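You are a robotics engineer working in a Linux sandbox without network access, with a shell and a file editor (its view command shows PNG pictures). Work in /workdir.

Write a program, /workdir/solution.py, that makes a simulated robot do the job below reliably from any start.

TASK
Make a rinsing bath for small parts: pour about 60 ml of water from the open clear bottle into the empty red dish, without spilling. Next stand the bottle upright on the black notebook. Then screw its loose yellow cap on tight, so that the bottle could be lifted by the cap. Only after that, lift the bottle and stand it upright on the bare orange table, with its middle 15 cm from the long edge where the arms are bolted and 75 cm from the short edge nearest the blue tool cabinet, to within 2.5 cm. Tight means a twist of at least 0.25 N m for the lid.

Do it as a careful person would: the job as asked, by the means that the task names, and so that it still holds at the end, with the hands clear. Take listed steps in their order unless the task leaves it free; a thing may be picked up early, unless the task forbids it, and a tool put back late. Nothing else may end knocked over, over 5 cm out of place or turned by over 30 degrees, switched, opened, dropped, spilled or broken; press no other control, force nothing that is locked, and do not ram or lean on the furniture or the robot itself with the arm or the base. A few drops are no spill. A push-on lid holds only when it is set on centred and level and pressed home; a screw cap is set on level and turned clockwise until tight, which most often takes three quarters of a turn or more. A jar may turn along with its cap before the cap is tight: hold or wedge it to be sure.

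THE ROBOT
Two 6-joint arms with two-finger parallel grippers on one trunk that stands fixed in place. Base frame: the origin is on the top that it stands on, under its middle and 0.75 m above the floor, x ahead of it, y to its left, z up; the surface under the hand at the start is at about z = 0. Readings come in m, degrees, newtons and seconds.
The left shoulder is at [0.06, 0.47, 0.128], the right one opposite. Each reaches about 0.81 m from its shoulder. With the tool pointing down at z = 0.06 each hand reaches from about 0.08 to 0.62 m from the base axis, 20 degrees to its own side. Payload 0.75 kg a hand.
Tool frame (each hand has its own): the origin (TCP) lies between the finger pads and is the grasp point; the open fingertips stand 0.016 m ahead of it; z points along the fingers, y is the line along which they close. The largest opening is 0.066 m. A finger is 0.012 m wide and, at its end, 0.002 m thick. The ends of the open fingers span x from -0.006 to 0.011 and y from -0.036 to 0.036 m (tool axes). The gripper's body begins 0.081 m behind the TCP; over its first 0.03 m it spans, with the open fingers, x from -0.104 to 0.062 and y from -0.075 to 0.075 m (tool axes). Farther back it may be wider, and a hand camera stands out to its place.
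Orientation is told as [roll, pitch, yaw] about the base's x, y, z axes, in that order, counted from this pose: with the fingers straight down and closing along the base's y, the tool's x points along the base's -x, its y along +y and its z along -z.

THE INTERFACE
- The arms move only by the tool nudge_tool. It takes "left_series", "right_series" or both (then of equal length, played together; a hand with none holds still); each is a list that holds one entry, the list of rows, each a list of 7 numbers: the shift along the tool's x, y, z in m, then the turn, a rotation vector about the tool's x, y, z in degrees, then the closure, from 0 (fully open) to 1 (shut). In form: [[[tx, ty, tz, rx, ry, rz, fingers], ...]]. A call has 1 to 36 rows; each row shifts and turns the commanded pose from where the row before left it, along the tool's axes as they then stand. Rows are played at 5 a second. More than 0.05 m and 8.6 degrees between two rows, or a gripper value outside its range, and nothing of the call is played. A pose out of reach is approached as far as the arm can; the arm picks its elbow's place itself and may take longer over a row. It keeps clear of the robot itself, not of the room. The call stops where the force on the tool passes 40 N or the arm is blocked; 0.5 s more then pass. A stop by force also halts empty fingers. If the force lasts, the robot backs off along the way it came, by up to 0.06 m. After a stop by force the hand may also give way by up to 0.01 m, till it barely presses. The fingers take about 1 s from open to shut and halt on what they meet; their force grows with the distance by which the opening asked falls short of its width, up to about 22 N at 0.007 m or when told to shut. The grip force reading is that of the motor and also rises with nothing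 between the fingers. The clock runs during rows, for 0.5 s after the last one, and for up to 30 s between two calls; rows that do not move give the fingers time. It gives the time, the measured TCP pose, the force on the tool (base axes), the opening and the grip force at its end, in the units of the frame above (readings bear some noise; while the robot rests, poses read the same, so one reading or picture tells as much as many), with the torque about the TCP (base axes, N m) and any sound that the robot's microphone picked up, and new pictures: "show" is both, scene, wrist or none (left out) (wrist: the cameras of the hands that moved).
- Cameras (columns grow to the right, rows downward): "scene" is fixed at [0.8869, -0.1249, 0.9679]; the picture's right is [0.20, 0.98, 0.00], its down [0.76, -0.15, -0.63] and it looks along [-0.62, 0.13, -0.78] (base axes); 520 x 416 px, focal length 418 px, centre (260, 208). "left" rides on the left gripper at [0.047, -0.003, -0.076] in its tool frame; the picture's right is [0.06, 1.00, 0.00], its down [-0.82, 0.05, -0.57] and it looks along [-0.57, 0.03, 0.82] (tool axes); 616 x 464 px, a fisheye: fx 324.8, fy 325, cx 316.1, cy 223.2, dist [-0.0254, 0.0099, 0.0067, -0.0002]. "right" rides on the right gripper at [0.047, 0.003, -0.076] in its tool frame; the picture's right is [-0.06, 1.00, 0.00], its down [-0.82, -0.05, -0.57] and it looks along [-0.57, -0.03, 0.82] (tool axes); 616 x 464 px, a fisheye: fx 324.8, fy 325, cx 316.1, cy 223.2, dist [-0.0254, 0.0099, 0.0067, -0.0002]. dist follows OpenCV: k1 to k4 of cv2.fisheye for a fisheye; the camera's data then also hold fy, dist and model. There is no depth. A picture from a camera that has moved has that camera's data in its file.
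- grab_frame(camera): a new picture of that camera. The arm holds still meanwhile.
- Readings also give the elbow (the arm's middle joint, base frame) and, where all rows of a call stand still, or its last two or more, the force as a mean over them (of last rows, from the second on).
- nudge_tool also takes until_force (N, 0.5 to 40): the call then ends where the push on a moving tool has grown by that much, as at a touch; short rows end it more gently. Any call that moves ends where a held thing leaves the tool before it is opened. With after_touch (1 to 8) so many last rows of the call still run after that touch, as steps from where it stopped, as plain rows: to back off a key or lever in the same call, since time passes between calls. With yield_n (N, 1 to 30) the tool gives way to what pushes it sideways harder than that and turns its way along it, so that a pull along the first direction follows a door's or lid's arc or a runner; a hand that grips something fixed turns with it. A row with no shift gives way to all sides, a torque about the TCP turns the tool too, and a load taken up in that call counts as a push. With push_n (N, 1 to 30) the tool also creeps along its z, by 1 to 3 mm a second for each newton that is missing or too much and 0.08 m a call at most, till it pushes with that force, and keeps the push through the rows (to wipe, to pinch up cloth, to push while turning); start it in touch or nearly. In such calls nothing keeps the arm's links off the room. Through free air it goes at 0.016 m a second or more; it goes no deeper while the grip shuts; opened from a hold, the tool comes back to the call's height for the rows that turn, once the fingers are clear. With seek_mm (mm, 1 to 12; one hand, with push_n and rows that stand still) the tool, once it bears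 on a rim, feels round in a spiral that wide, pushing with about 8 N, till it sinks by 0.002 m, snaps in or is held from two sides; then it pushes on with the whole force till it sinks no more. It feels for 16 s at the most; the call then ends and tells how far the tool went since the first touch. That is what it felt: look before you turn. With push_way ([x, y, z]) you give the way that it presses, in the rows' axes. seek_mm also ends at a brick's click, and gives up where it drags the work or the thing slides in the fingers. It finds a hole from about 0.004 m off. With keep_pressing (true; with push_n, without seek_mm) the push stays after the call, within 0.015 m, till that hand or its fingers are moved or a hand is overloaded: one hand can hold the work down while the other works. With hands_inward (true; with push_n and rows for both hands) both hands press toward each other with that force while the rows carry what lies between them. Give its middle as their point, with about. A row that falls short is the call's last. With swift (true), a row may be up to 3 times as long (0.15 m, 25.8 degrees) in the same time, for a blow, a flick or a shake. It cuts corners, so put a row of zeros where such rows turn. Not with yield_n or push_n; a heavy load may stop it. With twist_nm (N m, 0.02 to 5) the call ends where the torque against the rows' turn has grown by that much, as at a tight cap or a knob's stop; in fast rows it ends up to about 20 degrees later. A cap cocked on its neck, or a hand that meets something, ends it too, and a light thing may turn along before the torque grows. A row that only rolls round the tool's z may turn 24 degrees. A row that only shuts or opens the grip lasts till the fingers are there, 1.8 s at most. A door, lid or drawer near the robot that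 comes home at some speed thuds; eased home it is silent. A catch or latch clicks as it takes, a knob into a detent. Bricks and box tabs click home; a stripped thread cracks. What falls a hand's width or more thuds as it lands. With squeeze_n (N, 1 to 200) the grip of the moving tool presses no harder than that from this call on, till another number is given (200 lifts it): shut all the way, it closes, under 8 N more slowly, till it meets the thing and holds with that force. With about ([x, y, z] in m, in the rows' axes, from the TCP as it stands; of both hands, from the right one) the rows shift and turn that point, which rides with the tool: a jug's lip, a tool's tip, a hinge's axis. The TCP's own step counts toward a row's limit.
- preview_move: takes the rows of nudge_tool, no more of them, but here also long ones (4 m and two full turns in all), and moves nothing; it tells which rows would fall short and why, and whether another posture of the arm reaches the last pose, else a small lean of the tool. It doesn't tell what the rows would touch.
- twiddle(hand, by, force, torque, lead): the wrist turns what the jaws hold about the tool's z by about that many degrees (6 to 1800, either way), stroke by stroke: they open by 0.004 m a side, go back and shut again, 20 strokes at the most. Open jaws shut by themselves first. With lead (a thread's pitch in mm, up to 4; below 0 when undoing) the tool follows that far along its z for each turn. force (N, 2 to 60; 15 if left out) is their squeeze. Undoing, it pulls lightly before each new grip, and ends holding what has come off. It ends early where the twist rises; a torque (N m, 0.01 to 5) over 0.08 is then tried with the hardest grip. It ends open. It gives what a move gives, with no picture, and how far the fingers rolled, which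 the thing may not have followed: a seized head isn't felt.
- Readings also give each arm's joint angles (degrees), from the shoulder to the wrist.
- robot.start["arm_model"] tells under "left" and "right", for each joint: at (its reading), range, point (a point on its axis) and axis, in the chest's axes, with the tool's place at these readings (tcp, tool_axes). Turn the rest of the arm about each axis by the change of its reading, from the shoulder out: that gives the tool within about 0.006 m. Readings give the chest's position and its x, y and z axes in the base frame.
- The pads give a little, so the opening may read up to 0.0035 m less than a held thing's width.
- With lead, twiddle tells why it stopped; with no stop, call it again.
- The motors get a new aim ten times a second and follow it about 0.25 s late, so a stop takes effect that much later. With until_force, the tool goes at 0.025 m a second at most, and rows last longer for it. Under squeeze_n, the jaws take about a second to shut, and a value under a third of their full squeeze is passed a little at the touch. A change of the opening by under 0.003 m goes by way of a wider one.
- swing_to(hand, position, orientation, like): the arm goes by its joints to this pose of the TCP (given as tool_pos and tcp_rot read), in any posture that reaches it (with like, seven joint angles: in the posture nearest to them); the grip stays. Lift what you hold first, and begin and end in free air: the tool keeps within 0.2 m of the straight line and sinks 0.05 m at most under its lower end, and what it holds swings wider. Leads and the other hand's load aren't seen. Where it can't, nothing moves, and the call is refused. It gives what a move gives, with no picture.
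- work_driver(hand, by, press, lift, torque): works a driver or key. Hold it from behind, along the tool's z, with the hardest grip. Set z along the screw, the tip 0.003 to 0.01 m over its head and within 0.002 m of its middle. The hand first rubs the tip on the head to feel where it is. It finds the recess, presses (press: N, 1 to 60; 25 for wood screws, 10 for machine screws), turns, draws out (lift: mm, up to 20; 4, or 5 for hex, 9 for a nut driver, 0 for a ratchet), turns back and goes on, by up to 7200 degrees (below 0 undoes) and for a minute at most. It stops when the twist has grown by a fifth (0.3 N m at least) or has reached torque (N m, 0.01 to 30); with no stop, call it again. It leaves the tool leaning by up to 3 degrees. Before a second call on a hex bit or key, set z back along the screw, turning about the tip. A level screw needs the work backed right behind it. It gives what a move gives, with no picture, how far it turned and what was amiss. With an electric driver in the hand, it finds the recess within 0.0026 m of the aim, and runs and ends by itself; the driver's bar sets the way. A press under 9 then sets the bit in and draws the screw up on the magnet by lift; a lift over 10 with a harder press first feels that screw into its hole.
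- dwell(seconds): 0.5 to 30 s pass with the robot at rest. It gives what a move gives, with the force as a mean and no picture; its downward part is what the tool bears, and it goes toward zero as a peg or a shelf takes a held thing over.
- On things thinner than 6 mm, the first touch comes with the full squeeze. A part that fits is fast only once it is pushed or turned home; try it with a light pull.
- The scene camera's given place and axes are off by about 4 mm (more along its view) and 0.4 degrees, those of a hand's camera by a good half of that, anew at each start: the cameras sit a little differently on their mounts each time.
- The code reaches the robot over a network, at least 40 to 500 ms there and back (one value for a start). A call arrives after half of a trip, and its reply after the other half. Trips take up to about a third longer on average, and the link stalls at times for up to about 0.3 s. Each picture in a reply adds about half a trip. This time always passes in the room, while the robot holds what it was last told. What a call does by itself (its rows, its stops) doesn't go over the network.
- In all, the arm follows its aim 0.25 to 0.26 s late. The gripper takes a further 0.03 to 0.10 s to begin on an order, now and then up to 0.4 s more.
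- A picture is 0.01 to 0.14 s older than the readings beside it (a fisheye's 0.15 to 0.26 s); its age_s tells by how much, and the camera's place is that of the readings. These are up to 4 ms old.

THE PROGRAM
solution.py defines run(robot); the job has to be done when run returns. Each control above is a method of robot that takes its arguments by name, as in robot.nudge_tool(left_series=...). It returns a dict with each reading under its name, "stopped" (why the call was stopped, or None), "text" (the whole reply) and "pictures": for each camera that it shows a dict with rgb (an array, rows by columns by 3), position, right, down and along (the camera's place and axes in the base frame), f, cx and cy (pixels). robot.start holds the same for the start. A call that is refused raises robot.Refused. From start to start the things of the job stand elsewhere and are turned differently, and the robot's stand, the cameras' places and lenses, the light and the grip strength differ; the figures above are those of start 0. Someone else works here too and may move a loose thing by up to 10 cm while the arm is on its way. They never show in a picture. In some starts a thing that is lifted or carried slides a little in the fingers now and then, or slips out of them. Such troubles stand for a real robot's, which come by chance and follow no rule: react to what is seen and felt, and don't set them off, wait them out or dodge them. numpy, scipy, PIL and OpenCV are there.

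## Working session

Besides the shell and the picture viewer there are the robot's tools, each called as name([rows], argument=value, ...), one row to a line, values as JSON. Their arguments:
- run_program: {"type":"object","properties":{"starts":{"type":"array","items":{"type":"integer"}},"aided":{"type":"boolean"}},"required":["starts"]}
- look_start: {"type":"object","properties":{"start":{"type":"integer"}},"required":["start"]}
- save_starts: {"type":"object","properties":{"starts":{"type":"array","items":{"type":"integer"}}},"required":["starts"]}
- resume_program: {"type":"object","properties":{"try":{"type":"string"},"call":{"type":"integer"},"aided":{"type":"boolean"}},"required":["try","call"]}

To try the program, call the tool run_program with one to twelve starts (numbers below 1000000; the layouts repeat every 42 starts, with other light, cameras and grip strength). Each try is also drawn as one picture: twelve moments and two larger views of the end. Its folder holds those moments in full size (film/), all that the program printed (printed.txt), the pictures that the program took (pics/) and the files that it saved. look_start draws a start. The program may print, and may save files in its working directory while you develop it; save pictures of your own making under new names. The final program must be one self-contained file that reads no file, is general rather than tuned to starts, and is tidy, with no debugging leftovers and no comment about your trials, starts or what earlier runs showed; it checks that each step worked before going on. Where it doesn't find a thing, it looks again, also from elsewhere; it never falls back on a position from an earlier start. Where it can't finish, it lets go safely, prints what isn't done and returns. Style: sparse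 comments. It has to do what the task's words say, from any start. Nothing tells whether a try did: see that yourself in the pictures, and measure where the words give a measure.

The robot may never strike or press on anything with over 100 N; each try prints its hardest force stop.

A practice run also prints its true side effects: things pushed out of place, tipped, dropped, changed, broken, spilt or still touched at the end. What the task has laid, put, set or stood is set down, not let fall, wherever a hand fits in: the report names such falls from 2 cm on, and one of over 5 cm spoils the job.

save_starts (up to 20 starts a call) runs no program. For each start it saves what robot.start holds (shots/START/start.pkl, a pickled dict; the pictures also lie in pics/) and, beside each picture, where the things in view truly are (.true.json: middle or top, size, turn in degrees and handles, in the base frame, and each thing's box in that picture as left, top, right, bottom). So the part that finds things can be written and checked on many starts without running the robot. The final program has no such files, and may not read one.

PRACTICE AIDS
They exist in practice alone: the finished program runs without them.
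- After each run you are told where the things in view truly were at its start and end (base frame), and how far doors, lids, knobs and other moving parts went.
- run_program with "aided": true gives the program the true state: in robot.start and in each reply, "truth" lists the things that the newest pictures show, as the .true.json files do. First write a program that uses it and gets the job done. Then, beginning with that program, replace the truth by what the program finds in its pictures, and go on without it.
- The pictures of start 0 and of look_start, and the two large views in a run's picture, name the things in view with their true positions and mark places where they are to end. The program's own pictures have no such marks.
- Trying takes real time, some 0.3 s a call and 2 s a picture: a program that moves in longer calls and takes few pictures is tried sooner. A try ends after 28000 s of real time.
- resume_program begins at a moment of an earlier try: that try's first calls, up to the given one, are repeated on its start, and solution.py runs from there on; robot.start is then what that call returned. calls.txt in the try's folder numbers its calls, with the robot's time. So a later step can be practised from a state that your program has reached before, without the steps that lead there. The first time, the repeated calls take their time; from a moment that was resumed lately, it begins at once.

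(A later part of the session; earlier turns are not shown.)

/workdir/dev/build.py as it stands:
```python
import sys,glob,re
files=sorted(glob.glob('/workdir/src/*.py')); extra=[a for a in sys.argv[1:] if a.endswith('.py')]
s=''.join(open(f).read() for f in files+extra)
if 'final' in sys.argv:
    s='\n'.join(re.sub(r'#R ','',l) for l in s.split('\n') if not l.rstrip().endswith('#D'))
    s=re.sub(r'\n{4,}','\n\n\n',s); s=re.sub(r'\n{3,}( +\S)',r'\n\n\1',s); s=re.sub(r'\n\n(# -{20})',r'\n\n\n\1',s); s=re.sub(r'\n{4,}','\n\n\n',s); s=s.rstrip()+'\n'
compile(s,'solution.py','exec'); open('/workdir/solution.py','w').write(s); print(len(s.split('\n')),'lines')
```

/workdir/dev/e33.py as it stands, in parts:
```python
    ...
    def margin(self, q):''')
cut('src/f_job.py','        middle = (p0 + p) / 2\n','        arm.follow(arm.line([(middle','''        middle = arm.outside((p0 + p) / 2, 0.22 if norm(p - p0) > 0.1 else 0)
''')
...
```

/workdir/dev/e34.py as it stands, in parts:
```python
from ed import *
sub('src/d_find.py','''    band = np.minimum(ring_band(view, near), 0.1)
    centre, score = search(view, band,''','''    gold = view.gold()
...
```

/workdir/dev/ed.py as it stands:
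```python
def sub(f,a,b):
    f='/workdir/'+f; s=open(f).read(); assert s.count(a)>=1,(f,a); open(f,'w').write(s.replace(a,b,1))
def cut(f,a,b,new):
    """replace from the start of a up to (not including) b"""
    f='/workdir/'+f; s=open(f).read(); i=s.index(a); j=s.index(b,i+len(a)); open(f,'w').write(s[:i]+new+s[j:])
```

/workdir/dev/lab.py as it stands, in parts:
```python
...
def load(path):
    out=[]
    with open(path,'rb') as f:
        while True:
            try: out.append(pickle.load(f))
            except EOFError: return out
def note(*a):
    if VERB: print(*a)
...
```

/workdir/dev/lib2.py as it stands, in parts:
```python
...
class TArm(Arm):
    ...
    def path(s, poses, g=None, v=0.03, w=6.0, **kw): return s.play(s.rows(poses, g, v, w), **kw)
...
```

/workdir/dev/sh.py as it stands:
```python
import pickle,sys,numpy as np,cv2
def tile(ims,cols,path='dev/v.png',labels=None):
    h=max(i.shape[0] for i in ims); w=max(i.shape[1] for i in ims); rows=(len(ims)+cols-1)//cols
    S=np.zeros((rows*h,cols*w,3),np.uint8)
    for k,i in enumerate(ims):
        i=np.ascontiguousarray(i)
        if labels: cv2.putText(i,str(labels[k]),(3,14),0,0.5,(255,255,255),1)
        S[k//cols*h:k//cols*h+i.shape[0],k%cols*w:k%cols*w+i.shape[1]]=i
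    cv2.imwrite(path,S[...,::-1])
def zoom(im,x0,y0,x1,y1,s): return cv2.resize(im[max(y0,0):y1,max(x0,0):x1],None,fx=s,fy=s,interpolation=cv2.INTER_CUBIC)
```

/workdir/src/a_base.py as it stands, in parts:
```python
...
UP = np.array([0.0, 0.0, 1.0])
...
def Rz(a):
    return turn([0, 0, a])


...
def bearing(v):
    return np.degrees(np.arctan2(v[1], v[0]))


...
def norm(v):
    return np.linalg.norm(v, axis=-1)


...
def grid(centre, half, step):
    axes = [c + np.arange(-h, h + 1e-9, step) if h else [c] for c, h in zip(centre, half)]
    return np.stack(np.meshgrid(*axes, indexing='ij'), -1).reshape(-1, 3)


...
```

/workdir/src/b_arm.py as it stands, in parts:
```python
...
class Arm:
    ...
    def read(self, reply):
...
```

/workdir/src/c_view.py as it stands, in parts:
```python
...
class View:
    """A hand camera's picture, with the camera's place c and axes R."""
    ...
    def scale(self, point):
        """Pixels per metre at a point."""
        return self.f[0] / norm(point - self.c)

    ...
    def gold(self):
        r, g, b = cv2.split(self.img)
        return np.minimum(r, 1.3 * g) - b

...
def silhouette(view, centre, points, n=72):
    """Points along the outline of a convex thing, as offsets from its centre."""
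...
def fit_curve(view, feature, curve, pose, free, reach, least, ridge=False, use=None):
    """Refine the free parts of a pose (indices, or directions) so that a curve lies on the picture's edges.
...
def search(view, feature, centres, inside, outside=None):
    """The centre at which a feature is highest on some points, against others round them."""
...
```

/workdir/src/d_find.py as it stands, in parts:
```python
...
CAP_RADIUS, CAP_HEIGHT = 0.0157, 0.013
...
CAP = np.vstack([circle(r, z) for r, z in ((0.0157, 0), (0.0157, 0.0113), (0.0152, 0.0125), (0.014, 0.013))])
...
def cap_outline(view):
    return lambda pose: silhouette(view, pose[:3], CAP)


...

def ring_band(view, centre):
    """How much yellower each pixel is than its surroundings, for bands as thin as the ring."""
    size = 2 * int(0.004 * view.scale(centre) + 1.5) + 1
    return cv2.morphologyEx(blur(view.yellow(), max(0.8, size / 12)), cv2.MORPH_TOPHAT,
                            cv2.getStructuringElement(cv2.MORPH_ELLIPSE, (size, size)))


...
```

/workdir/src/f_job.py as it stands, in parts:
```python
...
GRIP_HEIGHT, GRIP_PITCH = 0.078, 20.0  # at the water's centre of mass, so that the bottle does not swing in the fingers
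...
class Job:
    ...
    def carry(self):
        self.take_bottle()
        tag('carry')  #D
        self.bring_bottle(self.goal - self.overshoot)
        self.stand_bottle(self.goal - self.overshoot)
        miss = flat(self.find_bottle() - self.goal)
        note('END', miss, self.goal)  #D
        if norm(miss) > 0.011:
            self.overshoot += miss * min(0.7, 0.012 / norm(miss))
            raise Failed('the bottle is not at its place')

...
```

```bash
cd /workdir && sed -n 601,633p runs/040_start23/notes.txt | cut -c1-200; grep -h "GRIP_HEIGHT, GRIP" dev/src_v*/f_job.py; for d in runs/03[389]* runs/040*; do grep -h "cap side fit" $d/notes.txt | awk '{printf "%s %s %s %s | ", $4,$5,$6,$7; if ($8) printf "%s ", $8}'; echo; done | tr -s ' ' | head -40
```

```text
== locate cap
  . 15 r t 439.1 p [-0.011  -0.2036  0.3328] e [ 5.4  9.1 -2.8] [ 0.1 -0.5 -0.5] q [104.5  -5.5  77.9   2.2 115.1  -3.5] F [4.3, -11.6, -12.2] Tz 0.07 S [0 0 0] lag [-0.79  0.55 -1.74  0.7   0.63 -0.1
  pic 71 right ('bottle', [0.017, -0.201, 0.107], -124.0, 0) ('lid', [0.017, -0.201, 0.21], 74.0, 0)
    cap search [ 0.0105 -0.2026  0.2035] 0.09
    cap top [ 0.0123 -0.2029  0.2035] 0.64 1.0
END [ 0.0178 -0.0083  0.    ] [-0.0055 -0.1946  0.    ]
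FAILED the bottle is not at its place
  pic 72 right ('bottle', [0.017, -0.201, 0.107], -124.0, 0) ('lid', [0.017, -0.201, 0.21], 74.0, 0)
== recover
== locate cap
  . 1 r t 440.1 p [ 0.004  -0.205   0.3289] e [8.3 2.2 1.1] [ 0.9 -0.1 -0.7] q [101.6  -6.2  79.4   2.1 115.1  -3.4] F [-3.9, 13.2, 9.7] Tz -0.04 S [0 0 0] lag [-1.15 -1.1  -0.82  0.85  0.47 -0.33] w 
  pic 73 right ('bottle', [0.017, -0.201, 0.107], -124.0, 0) ('lid', [0.017, -0.201, 0.21], 74.0, 0)
    cap search [ 0.0163 -0.2049  0.2035] 0.09
    cap top [ 0.0171 -0.206   0.2035] 0.65 1.0
== take bottle
  . 17 r t 444.1 p [ 0.0894 -0.2726  0.297 ] e [ 3.4  1.3 -7. ] [-0.3 -0.  -1.4] q [  28.1  -32.5  126.6   59.   104.1 -108.7] F [8.2, 3.4, 5.0] Tz 0.24 S [0 0 0] lag [-0.14 -0.67  0.29  0.98 -0.36  0
  . 5 r t 445.7 p [ 0.0748 -0.2605  0.2383] e [ 2.8  2.3 -9.7] [-1.   1.2 -0.6] q [  29.1  -29.5  142.1   65.    96.4 -123.4] F [2.5, -2.1, 5.3] Tz 0.28 S [0 0 0] lag [ 0.41  1.04  0.12  1.19 -0.25 -0
  . 1 r t 446.5 p [ 0.0772 -0.2581  0.2297] e [ 0.5 -0.1 -1.2] [-0.4 -0.1 -0.1] q [  29.2  -27.8  143.1   65.1   95.3 -124.3] F [2.1, -1.5, 5.6] Tz 0.22 S [0 0 0] lag [ 0.39  1.09  0.14  0.95 -0.44 -0
  pic 74 right ('bottle', [0.017, -0.201, 0.107], -124.0, 0) ('lid', [0.017, -0.201, 0.21], 74.0, 0)
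    cap side [-0.012  0.002 -0.002] 90.64
    cap side fit [-0.0302  0.0053 -0.0022] 0.61
  . 4 r t 447.9 p [ 0.0376 -0.229   0.2249] e [-1.2 -0.9  3.6] [ 0.6 -0.5 -0.1] q [  44.7  -30.4  145.6   71.4   82.5 -117.7] F [9.6, 5.6, 0.9] Tz 0.27 S [0 0 0] lag [ 0.46 -0.   -0.01  1.27 -0.24  0.
  . 1 r t 448.7 p [ 0.0361 -0.2292  0.2278] e [ 0.3 -0.6  0.7] [ 0.  -0.4  0.1] q [  44.9  -31.2  145.7   71.8   82.4 -117.4] F [8.9, 5.0, 1.2] Tz 0.29 S [0 0 0] lag [ 0.33 -0.23 -0.2   0.96 -0.09  0.
  pic 75 right ('bottle', [0.017, -0.201, 0.107], -124.0, 0) ('lid', [0.017, -0.201, 0.21], 74.0, 0)
    cap side [0.012 0.    0.   ] 87.04
    cap side fit [0.0092 0.0027 0.0003] 0.53
  . 10 r t 451.4 p [ 0.0287 -0.2258  0.1519] e [-1.  -0.  -1.9] [-0.6  0.2  0.3] q [  47.6  -20.3  155.8   76.4   73.4 -137.7] F [2.9, -1.7, 7.2] Tz 0.29 S [0 0 0] lag [ 0.8   0.52 -0.08  1.1  -0.35  
  . 1 r t 452.3 p [ 0.0278 -0.225   0.15  ] e [-0.1 -0.8 -0. ] [-0.1  0.4  0.3] q [  48.2  -20.1  155.7   76.4   72.7 -137.5] F [0.9, -2.2, 4.8] Tz 0.14 S [0 0 0] lag [ 0.54  0.87 -0.13  0.9   0.2   0
  . 12 r t 455.3 p [ 0.0291 -0.2241  0.0759] e [-1.4 -1.7  2.1] [ 0.2  0.1 -0.1] q [  48.1    1.5  159.6   83.2   67.8 -163.1] F [3.4, 2.2, 5.9] Tz 0.19 S [0 0 0] lag [ 0.67 -0.26  0.39  1.04 -0.09  0
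  . 1 r t 456.0 p [ 0.0279 -0.2258  0.0749] e [-0.2 -0.   3.1] [ 0.7 -0.2  0.2] q [  48.     1.5  160.1   83.3   67.7 -162.9] F [6.9, 7.2, -8.5] Tz 0.18 S [0 0 0] lag [ 0.58 -1.05  0.43  0.91  0.28  0
  . 1 r t 457.8 p [ 0.0275 -0.2272  0.0742] e [0.2 1.4 3.8] [ 1.  -0.3  0.1] q [  47.8    1.5  160.2   83.    67.6 -162.8] F [1.7, 3.6, -5.8] Tz -0.1 S [0 0 0] lag [ 0.77 -1.05  0.25  1.2   0.31  0.64
FAILED the fingers did not close on the bottle
  pic 76 right ('bottle', [-0.003, -0.199, 0.107], -129.0, 0) ('lid', [-0.003, -0.199, 0.21], 69.0, 0)
GRIP_HEIGHT, GRIP_PITCH = 0.078, 20.0  # at the water's centre of mass, so that the bottle does not swing in the fingers
        grasp = arm.sideways(foot + UP * GRIP_HEIGHT, GRIP_PITCH)
GRIP_HEIGHT, GRIP_PITCH = 0.078, 20.0  # at the water's centre of mass, so that the bottle does not swing in the fingers
        grasp = arm.sideways(foot + UP * GRIP_HEIGHT, GRIP_PITCH)
GRIP_HEIGHT, GRIP_PITCH = 0.078, 20.0  # at the water's centre of mass, so that the bottle does not swing in the fingers
        grasp = arm.sideways(foot + UP * GRIP_HEIGHT, GRIP_PITCH)
[0.0012 0.0043 0.0022] 0.9 | [-0.0001 0.0004 0.0036] 0.93 | [-0.0008 0.0063 0.0007] 0.93 | [-0.0004 -0.0002 0.003 ] | 0.92 
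[-0.0046 0.0048 0.0035] 0.88 | [-0.0004 0.0001 0.0034] 0.89 | 

[0.0058 0.0035 0.0021] 0.94 | [-0.0001 -0.0003 0.0047] 0.9 | 


[0.0015 0.0027 0.0034] 0.93 | [-0.0015 -0.0003 0.0057] 0.88 | 
[-0.0039 0.0095 0.0051] 0.89 | [-0.001 -0.0015 0.0053] 0.86 | 
[-0.0001 -0.0002 0.0008] 0.99 | [ 0.0006 -0.0001 0.0011] | 0.86 
[-0.0001 0.002 0.0026] 0.96 | [ 0.0077 -0.0019 0.0037] | 0.69 [0.0041 0.0009 0.0018] 0.92 | [-0.0016 -0.0003 0.0032] 0.89 | 

[0.001 0.0019 0.0014] 0.96 | [-0.0013 -0.0002 0.0024] 0.9 | 
[-0.0022 0.0028 0.0023] 0.89 | [-0.0015 -0.0001 0.0026] 0.89 | 
[-0.0085 0.0075 0.0051] 0.83 | [-0.0006 -0.0006 0.0058] 0.9 | 

[-0.0009 0.0011 0.0034] 0.89 | [-0.0003 0.0001 0.0033] 0.88 | 
[-0.0069 0.0007 0.0038] 0.92 | [-0.0014 0.0006 0.0035] 0.89 | 
[0.0006 0.0037 0.0023] 0.92 | [-0.001 -0.0008 0.0028] 0.9 | 

[-0.0011 0.0043 0.0009] 0.93 | [-0.0003 -0.0004 0.0023] 0.83 | 
[-0.0024 0.0036 0.0021] 0.88 | [ 0.0061 -0.001 0.0022] | 0.6 [ 0.0074 -0.0012 0.0002] | 0.9 [-0.0029 0.0011 0.0002] 0.9 | 
[-0.0151 0.0142 0.0074] 0.94 | [ 0.0068 -0.0014 0.0114] | 0.68 
[-0.0023 0.001 0.0058] 0.93 | [ 0.0009 -0.0003 0.0062] | 0.89 [ 0.0045 -0.0019 0.0018] | 0.99 [-0.0008 -0.0005 0.0025] 0.92 | 
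[-0.001 0.0025 0.002 ] | 0.76 [-0.0013 -0.0004 0.0024] 0.85 | 
[-0.0019 0.0037 0.0019] 0.93 | [-0.0005 -0.0019 0.0018] 0.93 | 
[0.0066 0.0044 0.0031] 0.88 | [-0.0022 -0.0009 0.0057] 0.92 | [-0.0302 0.0053 -0.0022] 0.61 | [0.0092 0.0027 0.0003] 0.53 | [0.0094 0.0019 0.0026] 0.9 | [-0.0025 0.0002 0.0049] 0.92 | 
[-0.003 0.0057 0.0028] 0.99 | [ 0.0015 -0.0005 0.0043] | 0.86 [-0.0042 0.0096 0.003 ] | 0.97 [ 0.0003 -0.0003 0.0038] | 0.9 
[-0.0079 0.0074 0.007 ] | 0.94 [-0.0002 -0.0021 0.0061] 0.9 | 
[-0.0058 0.004 0.003 ] | 0.92 [ 0.0004 -0.0002 0.004 | ] 
[-0.0003 0.0032 0.0036] 0.92 | [-0.0005 -0.0002 0.0039] 0.93 | 
```

```bash
cd /workdir && cat > dev/a20.py <<'E'
from lab import *
L=load('runs/040_start23/log.pkl')
ims=[L[i]['pic']['rgb'][:300,130:500] for i in (64,65,73,74,78,79)]
tile(ims,3,labels=[str(i)+L[i]['tag'] for i in (64,65,73,74,78,79)])
E
python dev/a20.py
```

```text
(no output)
```

View /workdir/dev/v.png

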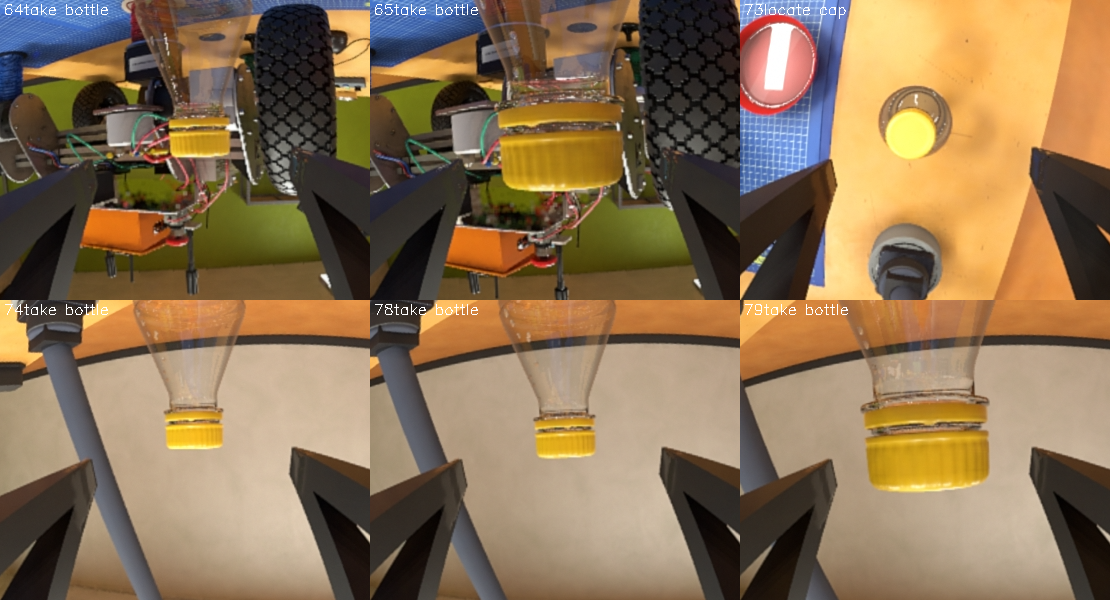

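```bash
cd /workdir && cat > dev/a21.py <<'E'
from lab import *
import os
if not os.path.exists('dev/sides.pkl'):
    S=[]
    for d in sorted(glob.glob('runs/03[0389]*')+glob.glob('runs/04*')):
        try: L=load(d+'/log.pkl')
        except Exception: continue
        for i,e in enumerate(L):
            T={t['name']:t for t in e['truth'] or []}
            if e['tag']=='take bottle' and e['side']=='right' and e['closure']==0 and 'lid' in T and T['lid']['centre'][2]>0.2 and e['p'][2]>0.2:
                S.append((d[5:],i,e['pic'],e['cam'],np.array(T['lid']['centre'])-UP*0.0065))
    pickle.dump(S,open('dev/sides.pkl','wb'))
S=pickle.load(open('dev/sides.pkl','rb')); print(len(S))
def new(view, near):
    middle = UP * CAP_HEIGHT / 2
    outline = silhouette(view, near, CAP, 24) - middle
    centres = near + grid([0, 0, 0], [0.012, 0.024, 0.014], 0.002) @ Rz(bearing(near - view.c)).T
    centre, score = search(view, view.gold(), centres, middle + 0.85 * outline, middle + 1.2 * outline[outline[:, 2] > -0.005])
    pose, seen, fits = fit_curve(view, view.gold(), cap_outline(view), np.r_[centre, 0, 0, 0], range(3), 5, 3,use=lambda points: points[:, 2] > points[:,2].min() + 0.002)
    return pose[:3],score,fits
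def old(view, near):
    middle = UP * CAP_HEIGHT / 2
    outline = silhouette(view, near, CAP, 24) - middle
    centres = near + grid([0, 0, 0], [0.012, 0.024, 0.014], 0.002) @ Rz(bearing(near - view.c)).T
    centre, score = search(view, view.gold(), centres, middle + 0.85 * outline, middle + 1.2 * outline)
    pose, _, fits = fit_curve(view, view.gold(), cap_outline(view), np.r_[centre, 0, 0, 0], range(3), 5, 3)
    return pose[:3],score,fits
rng=np.random.default_rng(0)
for f in (old,new):
    A=[]
    for d,i,pic,cam,true in S:
        v=View(pic,*cam); Rr=Rz(bearing(true-v.c)); out=[]
        for k in range(6):
            p,s,ft=f(v,true+rng.normal(0,1,3)*[0.005,0.005,0.002]); out.append(np.r_[(p-true)@Rr*1000,s,ft])
        out=np.array(out); A.append(out)
        if np.ptp(out[:,0])>3 or out[:,4].min()<0.6: print(f.__name__,d,i,round(norm(true-v.c),2),out[:,0].round(0),out[:,4].round(2))
    print(np.percentile(np.vstack(A),[0,5,50,95,100],axis=0).round(2))
E
python dev/a21.py
```

```text
74
old 038_start18 67 0.09 [0. 8. 3. 8. 0. 3.] [0.85 0.69 0.64 0.69 0.83 0.64]
old 038_start18 77 0.08 [ 6. 14.  6.  6.  6.  6.] [0.9  0.75 0.9  0.89 0.89 0.89]
old 039_start31 79 0.09 [0. 0. 6. 6. 0. 0.] [0.54 0.57 0.68 0.67 0.54 0.56]
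old 039_start32 71 0.07 [ 13.  13.  13.  13. -11.  13.] [0.85 0.85 0.85 0.85 0.46 0.85]
old 039_start34 62 0.16 [  5.   5.  10. -38.   5.   6.] [0.75 0.75 0.65 0.71 0.75 0.75]
old 040_start23 65 0.09 [-3.  4. -3. -3. -3. -3.] [0.89 0.62 0.92 0.92 0.92 0.92]
old 040_start23 74 0.17 [ 15.  15.  15.  15.  15. -31.] [0.79 0.79 0.79 0.79 0.79 0.61]
[[-38.28 -12.06  -2.27  75.82   0.46]
 [ -9.57 -11.5    0.38  89.62   0.79]
 [  0.85  -0.91   2.97 109.28   0.9 ]
 [ 12.82  10.72   6.93 130.43   0.97]
 [ 15.44  11.85  11.42 140.7    0.99]]
new 030_start0 95 0.09 [ 3.  3.  3. -6.  3.  3.] [0.7  0.7  0.7  0.88 0.7  0.7 ]
new 030_start0 99 0.09 [-6. -6.  1. -6. -6. -6.] [0.77 0.77 0.58 0.77 0.77 0.77]
new 030_start6 96 0.09 [-1. -1. -1.  5. -1. -1.] [0.58 0.58 0.23 0.19 0.58 0.58]
new 030_start6 106 0.1 [9. 9. 9. 9. 9. 1.] [0.84 0.84 0.84 0.84 0.84 0.81]
new 033_start11 140 0.08 [9. 2. 9. 2. 2. 9.] [0.72 0.84 0.7  0.79 0.79 0.72]
new 033_start3 87 0.08 [-2.  6. -1.  6.  6.  6.] [0.7  0.84 0.53 0.84 0.84 0.84]
new 038_start17 66 0.1 [ -2.  -2.  -2. -11. -11.  -2.] [0.7  0.7  0.7  0.81 0.81 0.7 ]
new 038_start18 67 0.09 [ 8.  8. -0.  8.  8.  8.] [0.67 0.67 0.81 0.67 0.67 0.67]
new 038_start18 77 0.08 [14.  5. 14. 14.  5.  5.] [0.86 0.86 0.88 0.88 0.86 0.86]
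new 039_start19 86 0.08 [ 2.  2. 12.  2.  2.  2.] [0.84 0.84 0.72 0.84 0.84 0.84]
new 039_start22 74 0.09 [-6.  3. -6. -6.  3. -6.] [0.81 0.58 0.81 0.81 0.58 0.81]
new 039_start24 75 0.08 [ 2.  2. 10.  2.  2.  2.] [0.88 0.88 0.72 0.88 0.88 0.88]
new 039_start30 90 0.09 [ 0.  0.  0. -5. -5.  0.] [0.72 0.72 0.72 0.84 0.81 0.72]
new 039_start30 100 0.09 [-7. -2.  4. -2. -7. -2.] [0.86 0.84 0.84 0.84 0.86 0.84]
new 039_start32 71 0.07 [12. 13. 12. 18. 12. 12.] [0.91 0.56 0.91 0.84 0.91 0.81]
new 039_start34 63 0.08 [3. 8. 3. 3. 3. 3.] [0.77 0.6  0.77 0.77 0.77 0.77]
new 040_start23 65 0.09 [ 4.  4.  4. -2.  4. -3.] [0.67 0.67 0.67 0.49 0.65 0.84]
[[-11.06 -13.3   -2.48  81.77   0.19]
 [ -7.36 -11.45   0.41  92.74   0.7 ]
 [  1.68  -0.17   2.82 116.03   0.86]
 [ 11.22  10.69   6.85 136.39   0.98]
 [ 17.6   11.76  11.38 150.46   1.  ]]
```

```bash
cd /workdir && python - <<'E'
s=open('dev/a21.py').read()
i=s.index('def new'); j=s.index('rng=')
s=s[:i]+'''def mk(feat,lower,mm,least,tight):
  def new(view, near):
    middle = UP * CAP_HEIGHT / 2
    outline = silhouette(view, near, CAP, 24) - middle
    centres = near + grid([0, 0, 0], [0.012, 0.024, 0.014], 0.002) @ Rz(bearing(near - view.c)).T
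    F=feat(view)
    centre, score = search(view, F, centres, middle + tight[0] * outline, middle + tight[1] * outline[outline[:, 2] > -0.005])
    pose, seen, fits = fit_curve(view, F, cap_outline(view), np.r_[centre, 0, 0, 0], range(3), mm*view.scale(near), least,use=lambda points: points[:, 2] > points[:,2].min() + lower)
    return pose[:3],score,fits
  new.__name__=f'{least} {lower} {mm} {tight}'
  return new
G=lambda v:v.gold(); C=lambda v:np.minimum(v.gold(),70)
FS=[mk(G,0.002,0.003,3,(0.85,1.2)),mk(G,0.004,0.003,3,(0.9,1.1)),mk(C,0.004,0.003,2.9,(0.9,1.1)),mk(G,-1,0.003,3,(0.9,1.1))]
'''+s[j:].replace('(old,new)','FS').replace("if np.ptp","if 0 and np.ptp").replace("print(np.perc","print(f.__name__,sum(np.ptp(o[:,0])>3 for o in A));print(np.perc")
open('dev/a22.py','w').write(s)
E
python dev/a22.py
```

```text
74
3 0.002 0.003 (0.85, 1.2) 030_start6 96 0.09 [-8. -8. -8. -8. -7. -8.] [0.74 0.26 0.74 0.74 0.26 0.74]
3 0.002 0.003 (0.85, 1.2) 1
[[-11.06 -13.3   -2.48  81.32   0.26]
 [ -9.8  -11.41   0.04  96.57   0.74]
 [ -0.13  -0.09   2.73 115.9    0.86]
 [ 11.21  10.72   6.63 136.74   0.98]
 [ 13.85  11.76  10.75 145.46   1.  ]]
3 0.004 0.003 (0.9, 1.1) 030_start6 96 0.09 [-7. -7. -7. -1. -7. -7.] [0.78 0.78 0.78 0.57 0.78 0.78]
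3 0.004 0.003 (0.9, 1.1) 038_start21 65 0.09 [ -0. -13.  -0.  -0.  -0.  -0.] [0.82 0.5  0.82 0.82 0.82 0.82]
3 0.004 0.003 (0.9, 1.1) 6
[[-13.44 -12.05  -2.46  62.14   0.5 ]
 [ -9.31 -11.48   0.36  81.68   0.72]
 [ -0.09   0.81   2.74  99.06   0.85]
 [ 11.36  10.6    6.63 117.18   0.98]
 [ 14.31  11.73   9.69 125.35   1.  ]]
2.9 0.004 0.003 (0.9, 1.1) 030_start0 99 0.09 [-6. -6. -6. -6. -3. -6.] [0.85 0.85 0.85 0.85 0.4  0.85]
2.9 0.004 0.003 (0.9, 1.1) 030_start6 96 0.09 [-8. -7.  0. -8. -8. -6.] [0.46 0.2  0.36 0.65 0.65 0.33]
2.9 0.004 0.003 (0.9, 1.1) 033_start3 87 0.08 [-2. -2.  7. 12.  5.  6.] [0.55 0.5  0.48 0.4  0.6  0.48]
2.9 0.004 0.003 (0.9, 1.1) 038_start14 63 0.08 [2. 2. 2. 2. 2. 2.] [0.55 0.62 0.55 0.55 0.55 0.55]
2.9 0.004 0.003 (0.9, 1.1) 038_start15 65 0.08 [1. 1. 1. 1. 1. 1.] [0.6 0.6 0.6 0.6 0.6 0.5]
2.9 0.004 0.003 (0.9, 1.1) 038_start18 67 0.09 [ 1.  1.  1.  1. 11.  1.] [0.52 0.5  0.52 0.52 0.52 0.52]
2.9 0.004 0.003 (0.9, 1.1) 039_start30 90 0.09 [-7. -7. -7. -7. -7.  7.] [0.78 0.78 0.78 0.78 0.78 0.38]
2.9 0.004 0.003 (0.9, 1.1) 039_start30 100 0.09 [ 1.4491e+12 -2.2000e+01 -9.0000e+00 -3.5724e+12 -9.0000e+00 -9.0000e+00] [0.   0.68 0.88 0.   0.88 0.88]
2.9 0.004 0.003 (0.9, 1.1) 039_start32 61 0.09 [-2. -2. -2. -2. -2. -2.] [0.5  0.35 0.35 0.5  0.5  0.5 ]
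2.9 0.004 0.003 (0.9, 1.1) 040_start23 65 0.09 [-10. -10.  -4. -10.  -9. -10.] [0.5  0.5  0.68 0.38 0.52 0.38]
2.9 0.004 0.003 (0.9, 1.1) 040_start23 79 0.08 [  8. -15.   8.   0.   8. -15.] [0.9  0.   0.9  0.26 0.9  0.  ]
2.9 0.004 0.003 (0.9, 1.1) 040_start26 63 0.08 [  6. -28.   6.   6. -28.   6.] [0.7 0.5 0.7 0.7 0.5 0.7]
2.9 0.004 0.003 (0.9, 1.1) 040_start26 71 0.08 [  5.   5.   5.   5.   5. -30.] [0.7  0.7  0.7  0.7  0.7  0.57]
2.9 0.004 0.003 (0.9, 1.1) 13
[[-3.5724e+12 -1.0282e+11 -9.6995e+11  1.5200e+01  0.0000e+00]
 [-1.4340e+01 -1.1300e+01  5.3000e-01  2.1930e+01  5.0000e-01]
 [-2.7000e+00 -1.9000e-01  2.9000e+00  4.2220e+01  9.2000e-01]
 [ 6.0500e+00  1.0540e+01  8.7800e+00  5.5140e+01  1.0000e+00]
 [ 1.4491e+12  2.5256e+11  3.9346e+11  6.1830e+01  1.0000e+00]]
3 -1 0.003 (0.9, 1.1) 030_start6 96 0.09 [-8. -8. -7. -7. -7. -7.] [0.19 0.21 0.88 0.88 0.88 0.88]
3 -1 0.003 (0.9, 1.1) 033_start3 87 0.08 [-15.   7.   7.   7.   7.   7.] [0.57 0.9  0.89 0.9  0.9  0.9 ]
3 -1 0.003 (0.9, 1.1) 039_start31 79 0.09 [0. 0. 0. 0. 0. 0.] [0.54 0.54 0.54 0.54 0.54 0.54]
3 -1 0.003 (0.9, 1.1) 039_start32 71 0.07 [-11. -11.  13.  13. -11.  13.] [0.48 0.48 0.85 0.85 0.48 0.85]
3 -1 0.003 (0.9, 1.1) 2
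[[-15.16 -12.06  -1.84  60.69   0.19]
 [ -9.57 -11.5    0.38  82.76   0.79]
 [  0.44   0.59   2.96  99.05   0.9 ]
 [ 10.81  10.72   6.93 117.11   0.97]
 [ 15.44  11.85  10.65 126.89   0.99]]
```

```bash
cd /workdir && cat > dev/e35.py <<'E'
from ed import *
cut('src/d_find.py','''    centre, score = search(view, view.gold(), centres, middle + 0.85''','def ring_band','''    # The ring right under the cap is as yellow, so the lower edge does not count.
    centre, score = search(view, view.gold(), centres, middle + 0.85 * outline, middle + 1.2 * outline[outline[:, 2] > -0.005])
    note('    cap side', (centre - near) @ Rz(bearing(near - view.c)), round(score, 2))  #D
    pose, _, fits = fit_curve(view, view.gold(), cap_outline(view), np.r_[centre, 0, 0, 0], range(3), 0.003 * view.scale(near), 3,
                              use=lambda points: points[:, 2] > points[:, 2].min() + 0.002)
    note('    cap side fit', (pose[:3] - near) @ Rz(bearing(near - view.c)), round(fits, 2))  #D
    return pose[:3] if score > 40 and fits > 0.55 and norm(pose[:3] - near) < 0.03 else None


''')
E
python dev/e35.py; cat > dev/p4.py <<'E'
import glob,re,numpy as np
np.set_printoptions(suppress=True,precision=0,linewidth=200)
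from lab import load
def arr(s): return np.array([float(x) for x in s.replace(',',' ').split()])
for d in sorted(glob.glob('runs/0[34]*')):
    try: T=open(d+'/notes.txt').read()
    except: continue
    if 'END' not in T: continue
    L=load(d+'/log.pkl'); 
    st=[t['centre'] for e in L for t in e['truth'] or [] if 'front strip' in t['name']] or [t['top'] for e in L for t in e['truth'] or [] if 'front strip' in t['name']]
    g=np.array(st[0][:2])+[0.01,-0.4]
    bars=re.findall(r'bar \[(.*?)\] \[(.*?)\]',T)[:2]
    b0=arr(re.search(r'ring \[(.*?)\]',T.split('== locate bottle')[1].split('== take')[0])[1])
    out=[]
    for m in re.finditer(r"\('bottle', \[([^\]]*)\][^\n]*\n[^\n]*\n[^\n]*\nEND \[(.*?)\] \[(.*?)\]",T):
        true=arr(m[1])[:2]-g; meas=arr(m[2])[:2]
        out.append(f"true {true*1000} meas {meas*1000} err {np.linalg.norm(true-meas)*1000:.0f}")
    print(d[5:],'goal err',(arr(m[3])[:2]-g)*1000,'side-top',(arr(bars[1][0])-b0)[:2]*1000,*out)
E
python dev/p4.py
```

```text
Traceback (most recent call last):
  File "/workdir/dev/p4.py", line 10, in <module>
    st=[t['centre'] for e in L for t in e['truth'] or [] if 'front strip' in t['name']] or [t['top'] for e in L for t in e['truth'] or [] if 'front strip' in t['name']]
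        ~^^^^^^^^^^
KeyError: 'centre'
```

```bash
cd /workdir && sed -i "s/st=\[t\['centre'\] for e in L for t in e\['truth'\] or \[\] if 'front strip' in t\['name'\]\] or /st=/" dev/p4.py && python dev/p4.py
```

```text
030_start3 goal err [ 4.6 -5.2] side-top [-3.2  3.4] true [-2. -9.] meas [  55.3 -260.5] err 258
030_start6 goal err [ 0.4 -4. ] side-top [ 3.5 -5.3] true [ 18. -13.] meas [  67.5 -266.5] err 258
033_start10 goal err [11.1 -5.5] side-top [ 1.8 -5.3] true [ 1. -4.] meas [0.7 0.9] err 5
033_start11 goal err [ 8.5 -5.8] side-top [ 0.3 -2.5] true [ 5. -6.] meas [ 5.2 -1.5] err 5
033_start3 goal err [ 3.9 -5.1] side-top [-4.   0.8] true [  4. -11.] meas [ 7.5 -7.4] err 5
038_start14 goal err [ 3.8 -0.6] side-top [-0.5  0.1] true [1. 3.] meas [2.4 2.5] err 1
038_start15 goal err [-4.7 -5.4] side-top [ 2.7 -1.8] true [ -2. -11.] meas [-1.9  0.2] err 11
038_start17 goal err [ 2.3 -3.7] side-top [ 1.3 -2.3] true [-3. -2.] meas [-0.6 -2.2] err 2
038_start18 goal err [-7.3 -1.9] side-top [0.1 0. ] true [ 9. -8.] meas [11.1 -5.7] err 3 true [-7.  3.] meas [-4.2  5.4] err 4
038_start21 goal err [-2.4 -2.9] side-top [ 3.5 -1.9] true [-1. -6.] meas [ 2.7 -3.5] err 4
039_start19 goal err [-1.  -0.9] side-top [-29.3  34. ] true [5. 3.] meas [5.4 5. ] err 2
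039_start22 goal err [7.2 1.7] side-top [ 2.4 -1.6] true [-3.  7.] meas [-3.5  5.8] err 1
039_start24 goal err [-6.5  0. ] side-top [0.9 0.9] true [0. 3.] meas [-1.1  3.2] err 1
039_start25 goal err [ 7.2 -1.5] side-top [13.2 -2.8] true [-2.  5.] meas [-3.   9.9] err 5
039_start26 goal err [5.1 0.3] side-top [ 2.7 -0.1] true [ 1. -7.] meas [ 1.6 -4.5] err 3
039_start29 goal err [-1.1 -5.2] side-top [ 8. -4.] true [ 4. -7.] meas [ 6.5 -0.3] err 7
039_start30 goal err [12.3 -3.6] side-top [ 1.8 -1.4] true [17. -9.] meas [13.7 -8.5] err 3 true [3. 1.] meas [-1.   1.9] err 4
039_start31 goal err [ 1.2 -4.6] side-top [ 8.5 -1.5] true [  4. -10.] meas [ 3.1 -3.6] err 6
039_start32 goal err [-11.1  -1.9] side-top [0.7 2. ] true [  8. -13.] meas [  6.5 -10.9] err 3 true [0. 1.] meas [-1.8  2.9] err 3
039_start34 goal err [-0.7 -0.6] side-top [ 0.8 -2.9] true [-1. -2.] meas [ 0.4 -0.3] err 2
040_start19 goal err [-2.2  0.1] side-top [ 2.  -1.3] true [1. 3.] meas [2.8 3.6] err 2
040_start23 goal err [-5.5  5.4] side-top [5.4 0.8] true [17. -1.] meas [17.8 -8.3] err 7 true [5. 3.] meas [ 6.3 -5.2] err 8
040_start26 goal err [ 5.4 -3.7] side-top [ 3.4 -2.8] true [ 2. -9.] meas [ 3.8 -2.9] err 6
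040_start27 goal err [-3.6 -2.6] side-top [10.   1.7] true [-6. -3.] meas [-3.  -0.7] err 4
040_start35 goal err [ 7.3 -4.2] side-top [ 7. -5.] true [ 1. -2.] meas [1.9 0.2] err 2
040_start36 goal err [-10.2  -0.2] side-top [0.1 0.8] true [ 3. -5.] meas [ 5.7 -2.7] err 4
```

```bash
cd /workdir && for r in 030_start13 039_start23; do echo $r; awk '/== take cap/{p=1} p' runs/$r/notes.txt | grep -E "^==|  pic|SEE CAP|FAILED|^  \. [0-9][0-9]+ r" | sed -E "s/\('bottle'[^)]*\)//; s/ e \[.* w / w /" | sed -n 6,20p | cut -c1-130; done; grep -c "the cap has slid\|cap has slipped" runs/0[34]*/notes.txt | grep -v ":0"
```

```text
030_start13
  pic 42 right  ('lid', [0.08, -0.3, 0.007], -90.0, 0)
  pic 43 right  ('lid', [0.08, -0.3, 0.007], -90.0, 0)
  pic 44 right  ('lid', [0.08, -0.3, 0.007], -90.0, 0)
  pic 45 right  ('lid', [0.08, -0.3, 0.007], -90.0, 0)
SEE CAP [ 0.9  0.1 15.8]
  pic 46 right  ('lid', [0.078, -0.306, 0.042], -90.0, 1)
SEE CAP [ 0.5 -0.  16.4]
  pic 47 right  ('lid', [0.074, -0.302, 0.28], -89.0, 2)
SEE CAP [ 0.1 -0.  20. ]
== seat cap
  . 22 r t 298.1 p [ 0.4354 -0.364   0.2818] w 0.0302 22.1 
  pic 48 right  ('lid', [0.452, -0.376, 0.274], 115.0, 2)
SEE CAP [ 0.   0.1 20.3]
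  pic 49 right  ('lid', [0.452, -0.376, 0.274], 115.0, 2)
FAILED the bottle is not where it was seen
039_start23
  pic 59 right  ('lid', [0.03, -0.25, 0.007], -90.0, 0)
  pic 60 right  ('lid', [0.03, -0.25, 0.007], -90.0, 0)
  pic 61 right  ('lid', [0.03, -0.25, 0.007], -90.0, 0)
  pic 62 right  ('lid', [0.03, -0.25, 0.007], -90.0, 0)
  pic 63 right  ('lid', [0.03, -0.25, 0.007], -90.0, 0)
SEE CAP [-0.   0.9 21. ]
  pic 64 right  ('lid', [0.03, -0.257, 0.028], -90.0, 2)
SEE CAP [-0.3  0.9 21.4]
  . 10 r t 365.5 p [ 0.0159 -0.2485  0.2901] w 0.0304 26.8 
== seat cap
  . 23 r t 370.6 p [ 0.3711 -0.3176  0.3122] w 0.0304 26.4 
  pic 65 right  ('lid', [0.39, -0.312, 0.296], 114.0, 1)
SEE CAP [-0.2  1.  20.8]
  pic 66 right  ('lid', [0.39, -0.312, 0.296], 114.0, 1)
  pic 67 right  ('lid', [0.385, -0.314, 0.271], 97.0, 1)
runs/030_start13/notes.txt:1
```

```bash
cd /workdir && for r in 030_start13 039_start23; do echo $r; awk '/== seat cap/{p=1} p' runs/$r/notes.txt | grep -E "^==|  pic|SEE CAP|FAILED|^  \. [0-9][0-9]+ r|pinp|LEVEL" | sed -E "s/\('bottle'[^)]*\)//; s/ e \[.* w / w /" | cut -c1-110 > /tmp/o; n=$(grep -nE "lid', \[[^]]*, 0.0[012][0-9]*\]" /tmp/o | head -1 | cut -d: -f1); echo first on table at $n;  grep -nE "FAILED|, 1[0-9][0-9]\)" /tmp/o | head -12; done
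```

```text
030_start13
first on table at 14
6:FAILED the bottle is not where it was seen
39:FAILED the cap has slid in the fingers
43:FAILED the arm was stopped on its way
039_start23
first on table at 28
15:FAILED the cap is not to be seen in the fingers
49:FAILED the bottle is not where it was seen
94:FAILED a thing under the hand went out of sight
129:FAILED a thing under the hand went out of sight
133:FAILED the arm was stopped on its way
134:  pic 123 right  ('lid', [-0.042, -0.22, 0.007], -54.0, 180)
144:  pic 127 right  ('lid', [-0.042, -0.22, 0.007], -54.0, 180)
145:  pic 128 right  ('lid', [-0.042, -0.22, 0.007], -54.0, 180)
148:  pic 129 right  ('lid', [-0.042, -0.22, 0.007], -54.0, 180)
149:  pic 130 right  ('lid', [-0.042, -0.22, 0.007], -54.0, 180)
151:  pic 131 right  ('lid', [-0.042, -0.22, 0.007], -54.0, 180)
152:  pic 132 right  ('lid', [-0.042, -0.22, 0.007], -54.0, 180)
```

```bash
cd /workdir && awk '/== seat cap/{p=1} p' runs/039_start23/notes.txt | sed -E "s/\('bottle'[^)]*\)//; s/ e \[.* F / F /; s/ Tz.* w / w /" | awk '/pic 121/{p=1} p' | head -28 | cut -c1-190; echo; awk '/== seat cap/{p=1} p' runs/030_start13/notes.txt | sed -E "s/\('bottle'[^)]*\)//; s/ e \[.* F / F /; s/ Tz.* w / w /" | awk '/pic 6[0-9]/{p=1} p' | grep -B22 -A14 "cap has slid" | cut -c1-190
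```

```text
  pic 121 right  ('lid', [0.386, -0.311, 0.287], 101.0, 1)
    ring [ 0.3726 -0.3179  0.223 ] 0.0 0.0
FAILED a thing under the hand went out of sight
  pic 122 right  ('lid', [0.386, -0.311, 0.287], 101.0, 1)
== recover
  . 1 r t 668.3 p [ 0.3736 -0.3144  0.3075] F [4.5, 1.2, 6.1] w 0.0305 27.0 
  . 1 r t 669.1 p [ 0.3747 -0.3141  0.3   ] F [7.9, 2.9, 8.0] w 0.0305 27.5 
  . 28 r t 674.6 p [ 0.003  -0.2159  0.2937] F [0.9, -7.5, -9.5] w 0.0 16.5 stopped in row 25 (right hand): the held thing left the tool; the commanded pose is now the measured one heard: th
FAILED the arm was stopped on its way
  pic 123 right  ('lid', [-0.042, -0.22, 0.007], -54.0, 180)
== recover
  . 1 r t 675.4 p [ 0.0033 -0.2161  0.2946] F [-0.5, -6.7, -7.2] w 0.0 16.0 
  . 1 r t 677.0 p [ 0.0034 -0.2159  0.2948] F [1.3, -2.5, -2.9] w 0.066 0.1 
== locate notebook
  . 14 r t 680.3 p [ 0.328  -0.344   0.3292] F [-9.9, -4.4, -11.8] w 0.066 0.1 
  pic 124 right 
    book search [ 0.3767 -0.3219  0.019 ] 36 0.26
    book [ 0.3765 -0.3227  0.019   0.      0.     33.7741] 1.0 0.71
== locate bottle
  . 3 r t 681.8 p [ 0.3321 -0.3381  0.3257] F [11.1, 4.7, 8.7] w 0.066 0.0 
  pic 125 right 
    ring search [ 0.406  -0.417   0.2366] 0.054
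    ring [ 0.4041 -0.4142  0.2366] 0.54 0.0
  . 5 r t 683.5 p [ 0.2721 -0.414   0.3289] F [-10.2, -2.1, -10.5] w 0.066 0.0 
  pic 126 right 
    ring search [ 0.358  -0.333   0.2366] 0.058
    ring [ 0.3602 -0.3319  0.2366] 0.4 0.93
on book [-0.0187  0.0014  0.0141]

  pic 60 right  ('lid', [0.082, -0.299, 0.042], -91.0, 2)
    cap [ 0.0675 -0.2976  0.0352] 0.74 0.92
SEE CAP [-0.5 -0.1 17.1]
  . 9 r t 363.8 p [ 0.0644 -0.2908  0.2927] F [-0.5, -7.3, -9.7] w 0.0303 21.9 
  pic 61 right  ('lid', [0.078, -0.294, 0.28], -91.0, 1)
    cap [ 0.0638 -0.2902  0.2726] 0.75 0.91
SEE CAP [-0.6 -0.1 21.1]
== seat cap
  . 22 r t 369.3 p [ 0.4336 -0.3655  0.282 ] F [-15.0, -3.1, -10.9] w 0.0304 22.0 
  . 1 r t 370.2 p [ 0.4394 -0.3708  0.2864] F [-15.6, -4.2, -12.6] w 0.0304 21.8 
  pic 62 right  ('lid', [0.453, -0.379, 0.27], 120.0, 0)
    cap [ 0.44   -0.3721  0.2621] 0.76 0.95
SEE CAP [-0.5 -0.2 24.2]
FAILED the cap has slid in the fingers
  pic 63 right  ('lid', [0.453, -0.379, 0.27], 120.0, 0)
== recover
  . 1 r t 371.8 p [ 0.4398 -0.3709  0.2867] F [-13.5, -4.7, -10.9] w 0.0304 21.9 
  . 2 r t 372.9 p [ 0.4397 -0.3709  0.3001] F [-16.8, -5.0, -13.2] w 0.0304 21.9 
  . 27 r t 377.2 p [ 0.1499 -0.2476  0.3127] F [-3.1, -7.7, -11.0] w 0.0 17.6 stopped in row 18 (right hand): the held thing left the tool; the commanded pose is now the measured one heard: 
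FAILED the arm was stopped on its way
```

```bash
cd /workdir && cat > dev/e36.py <<'E'
from ed import *
sub('src/f_job.py',"GRIP_HEIGHT, GRIP_PITCH = 0.078, 20.0  # at the water's centre of mass, so that the bottle does not swing in the fingers","GRIP_HEIGHT, GRIP_PITCH = 0.086, 20.0  # just above the centre of mass, so that a slip rights the bottle and does not tip it")
sub('src/f_job.py',"if norm(miss) > 0.011:","if norm(miss) > 0.012:")
E
python dev/e36.py && python dev/build.py
```

```text
1383 lines
```

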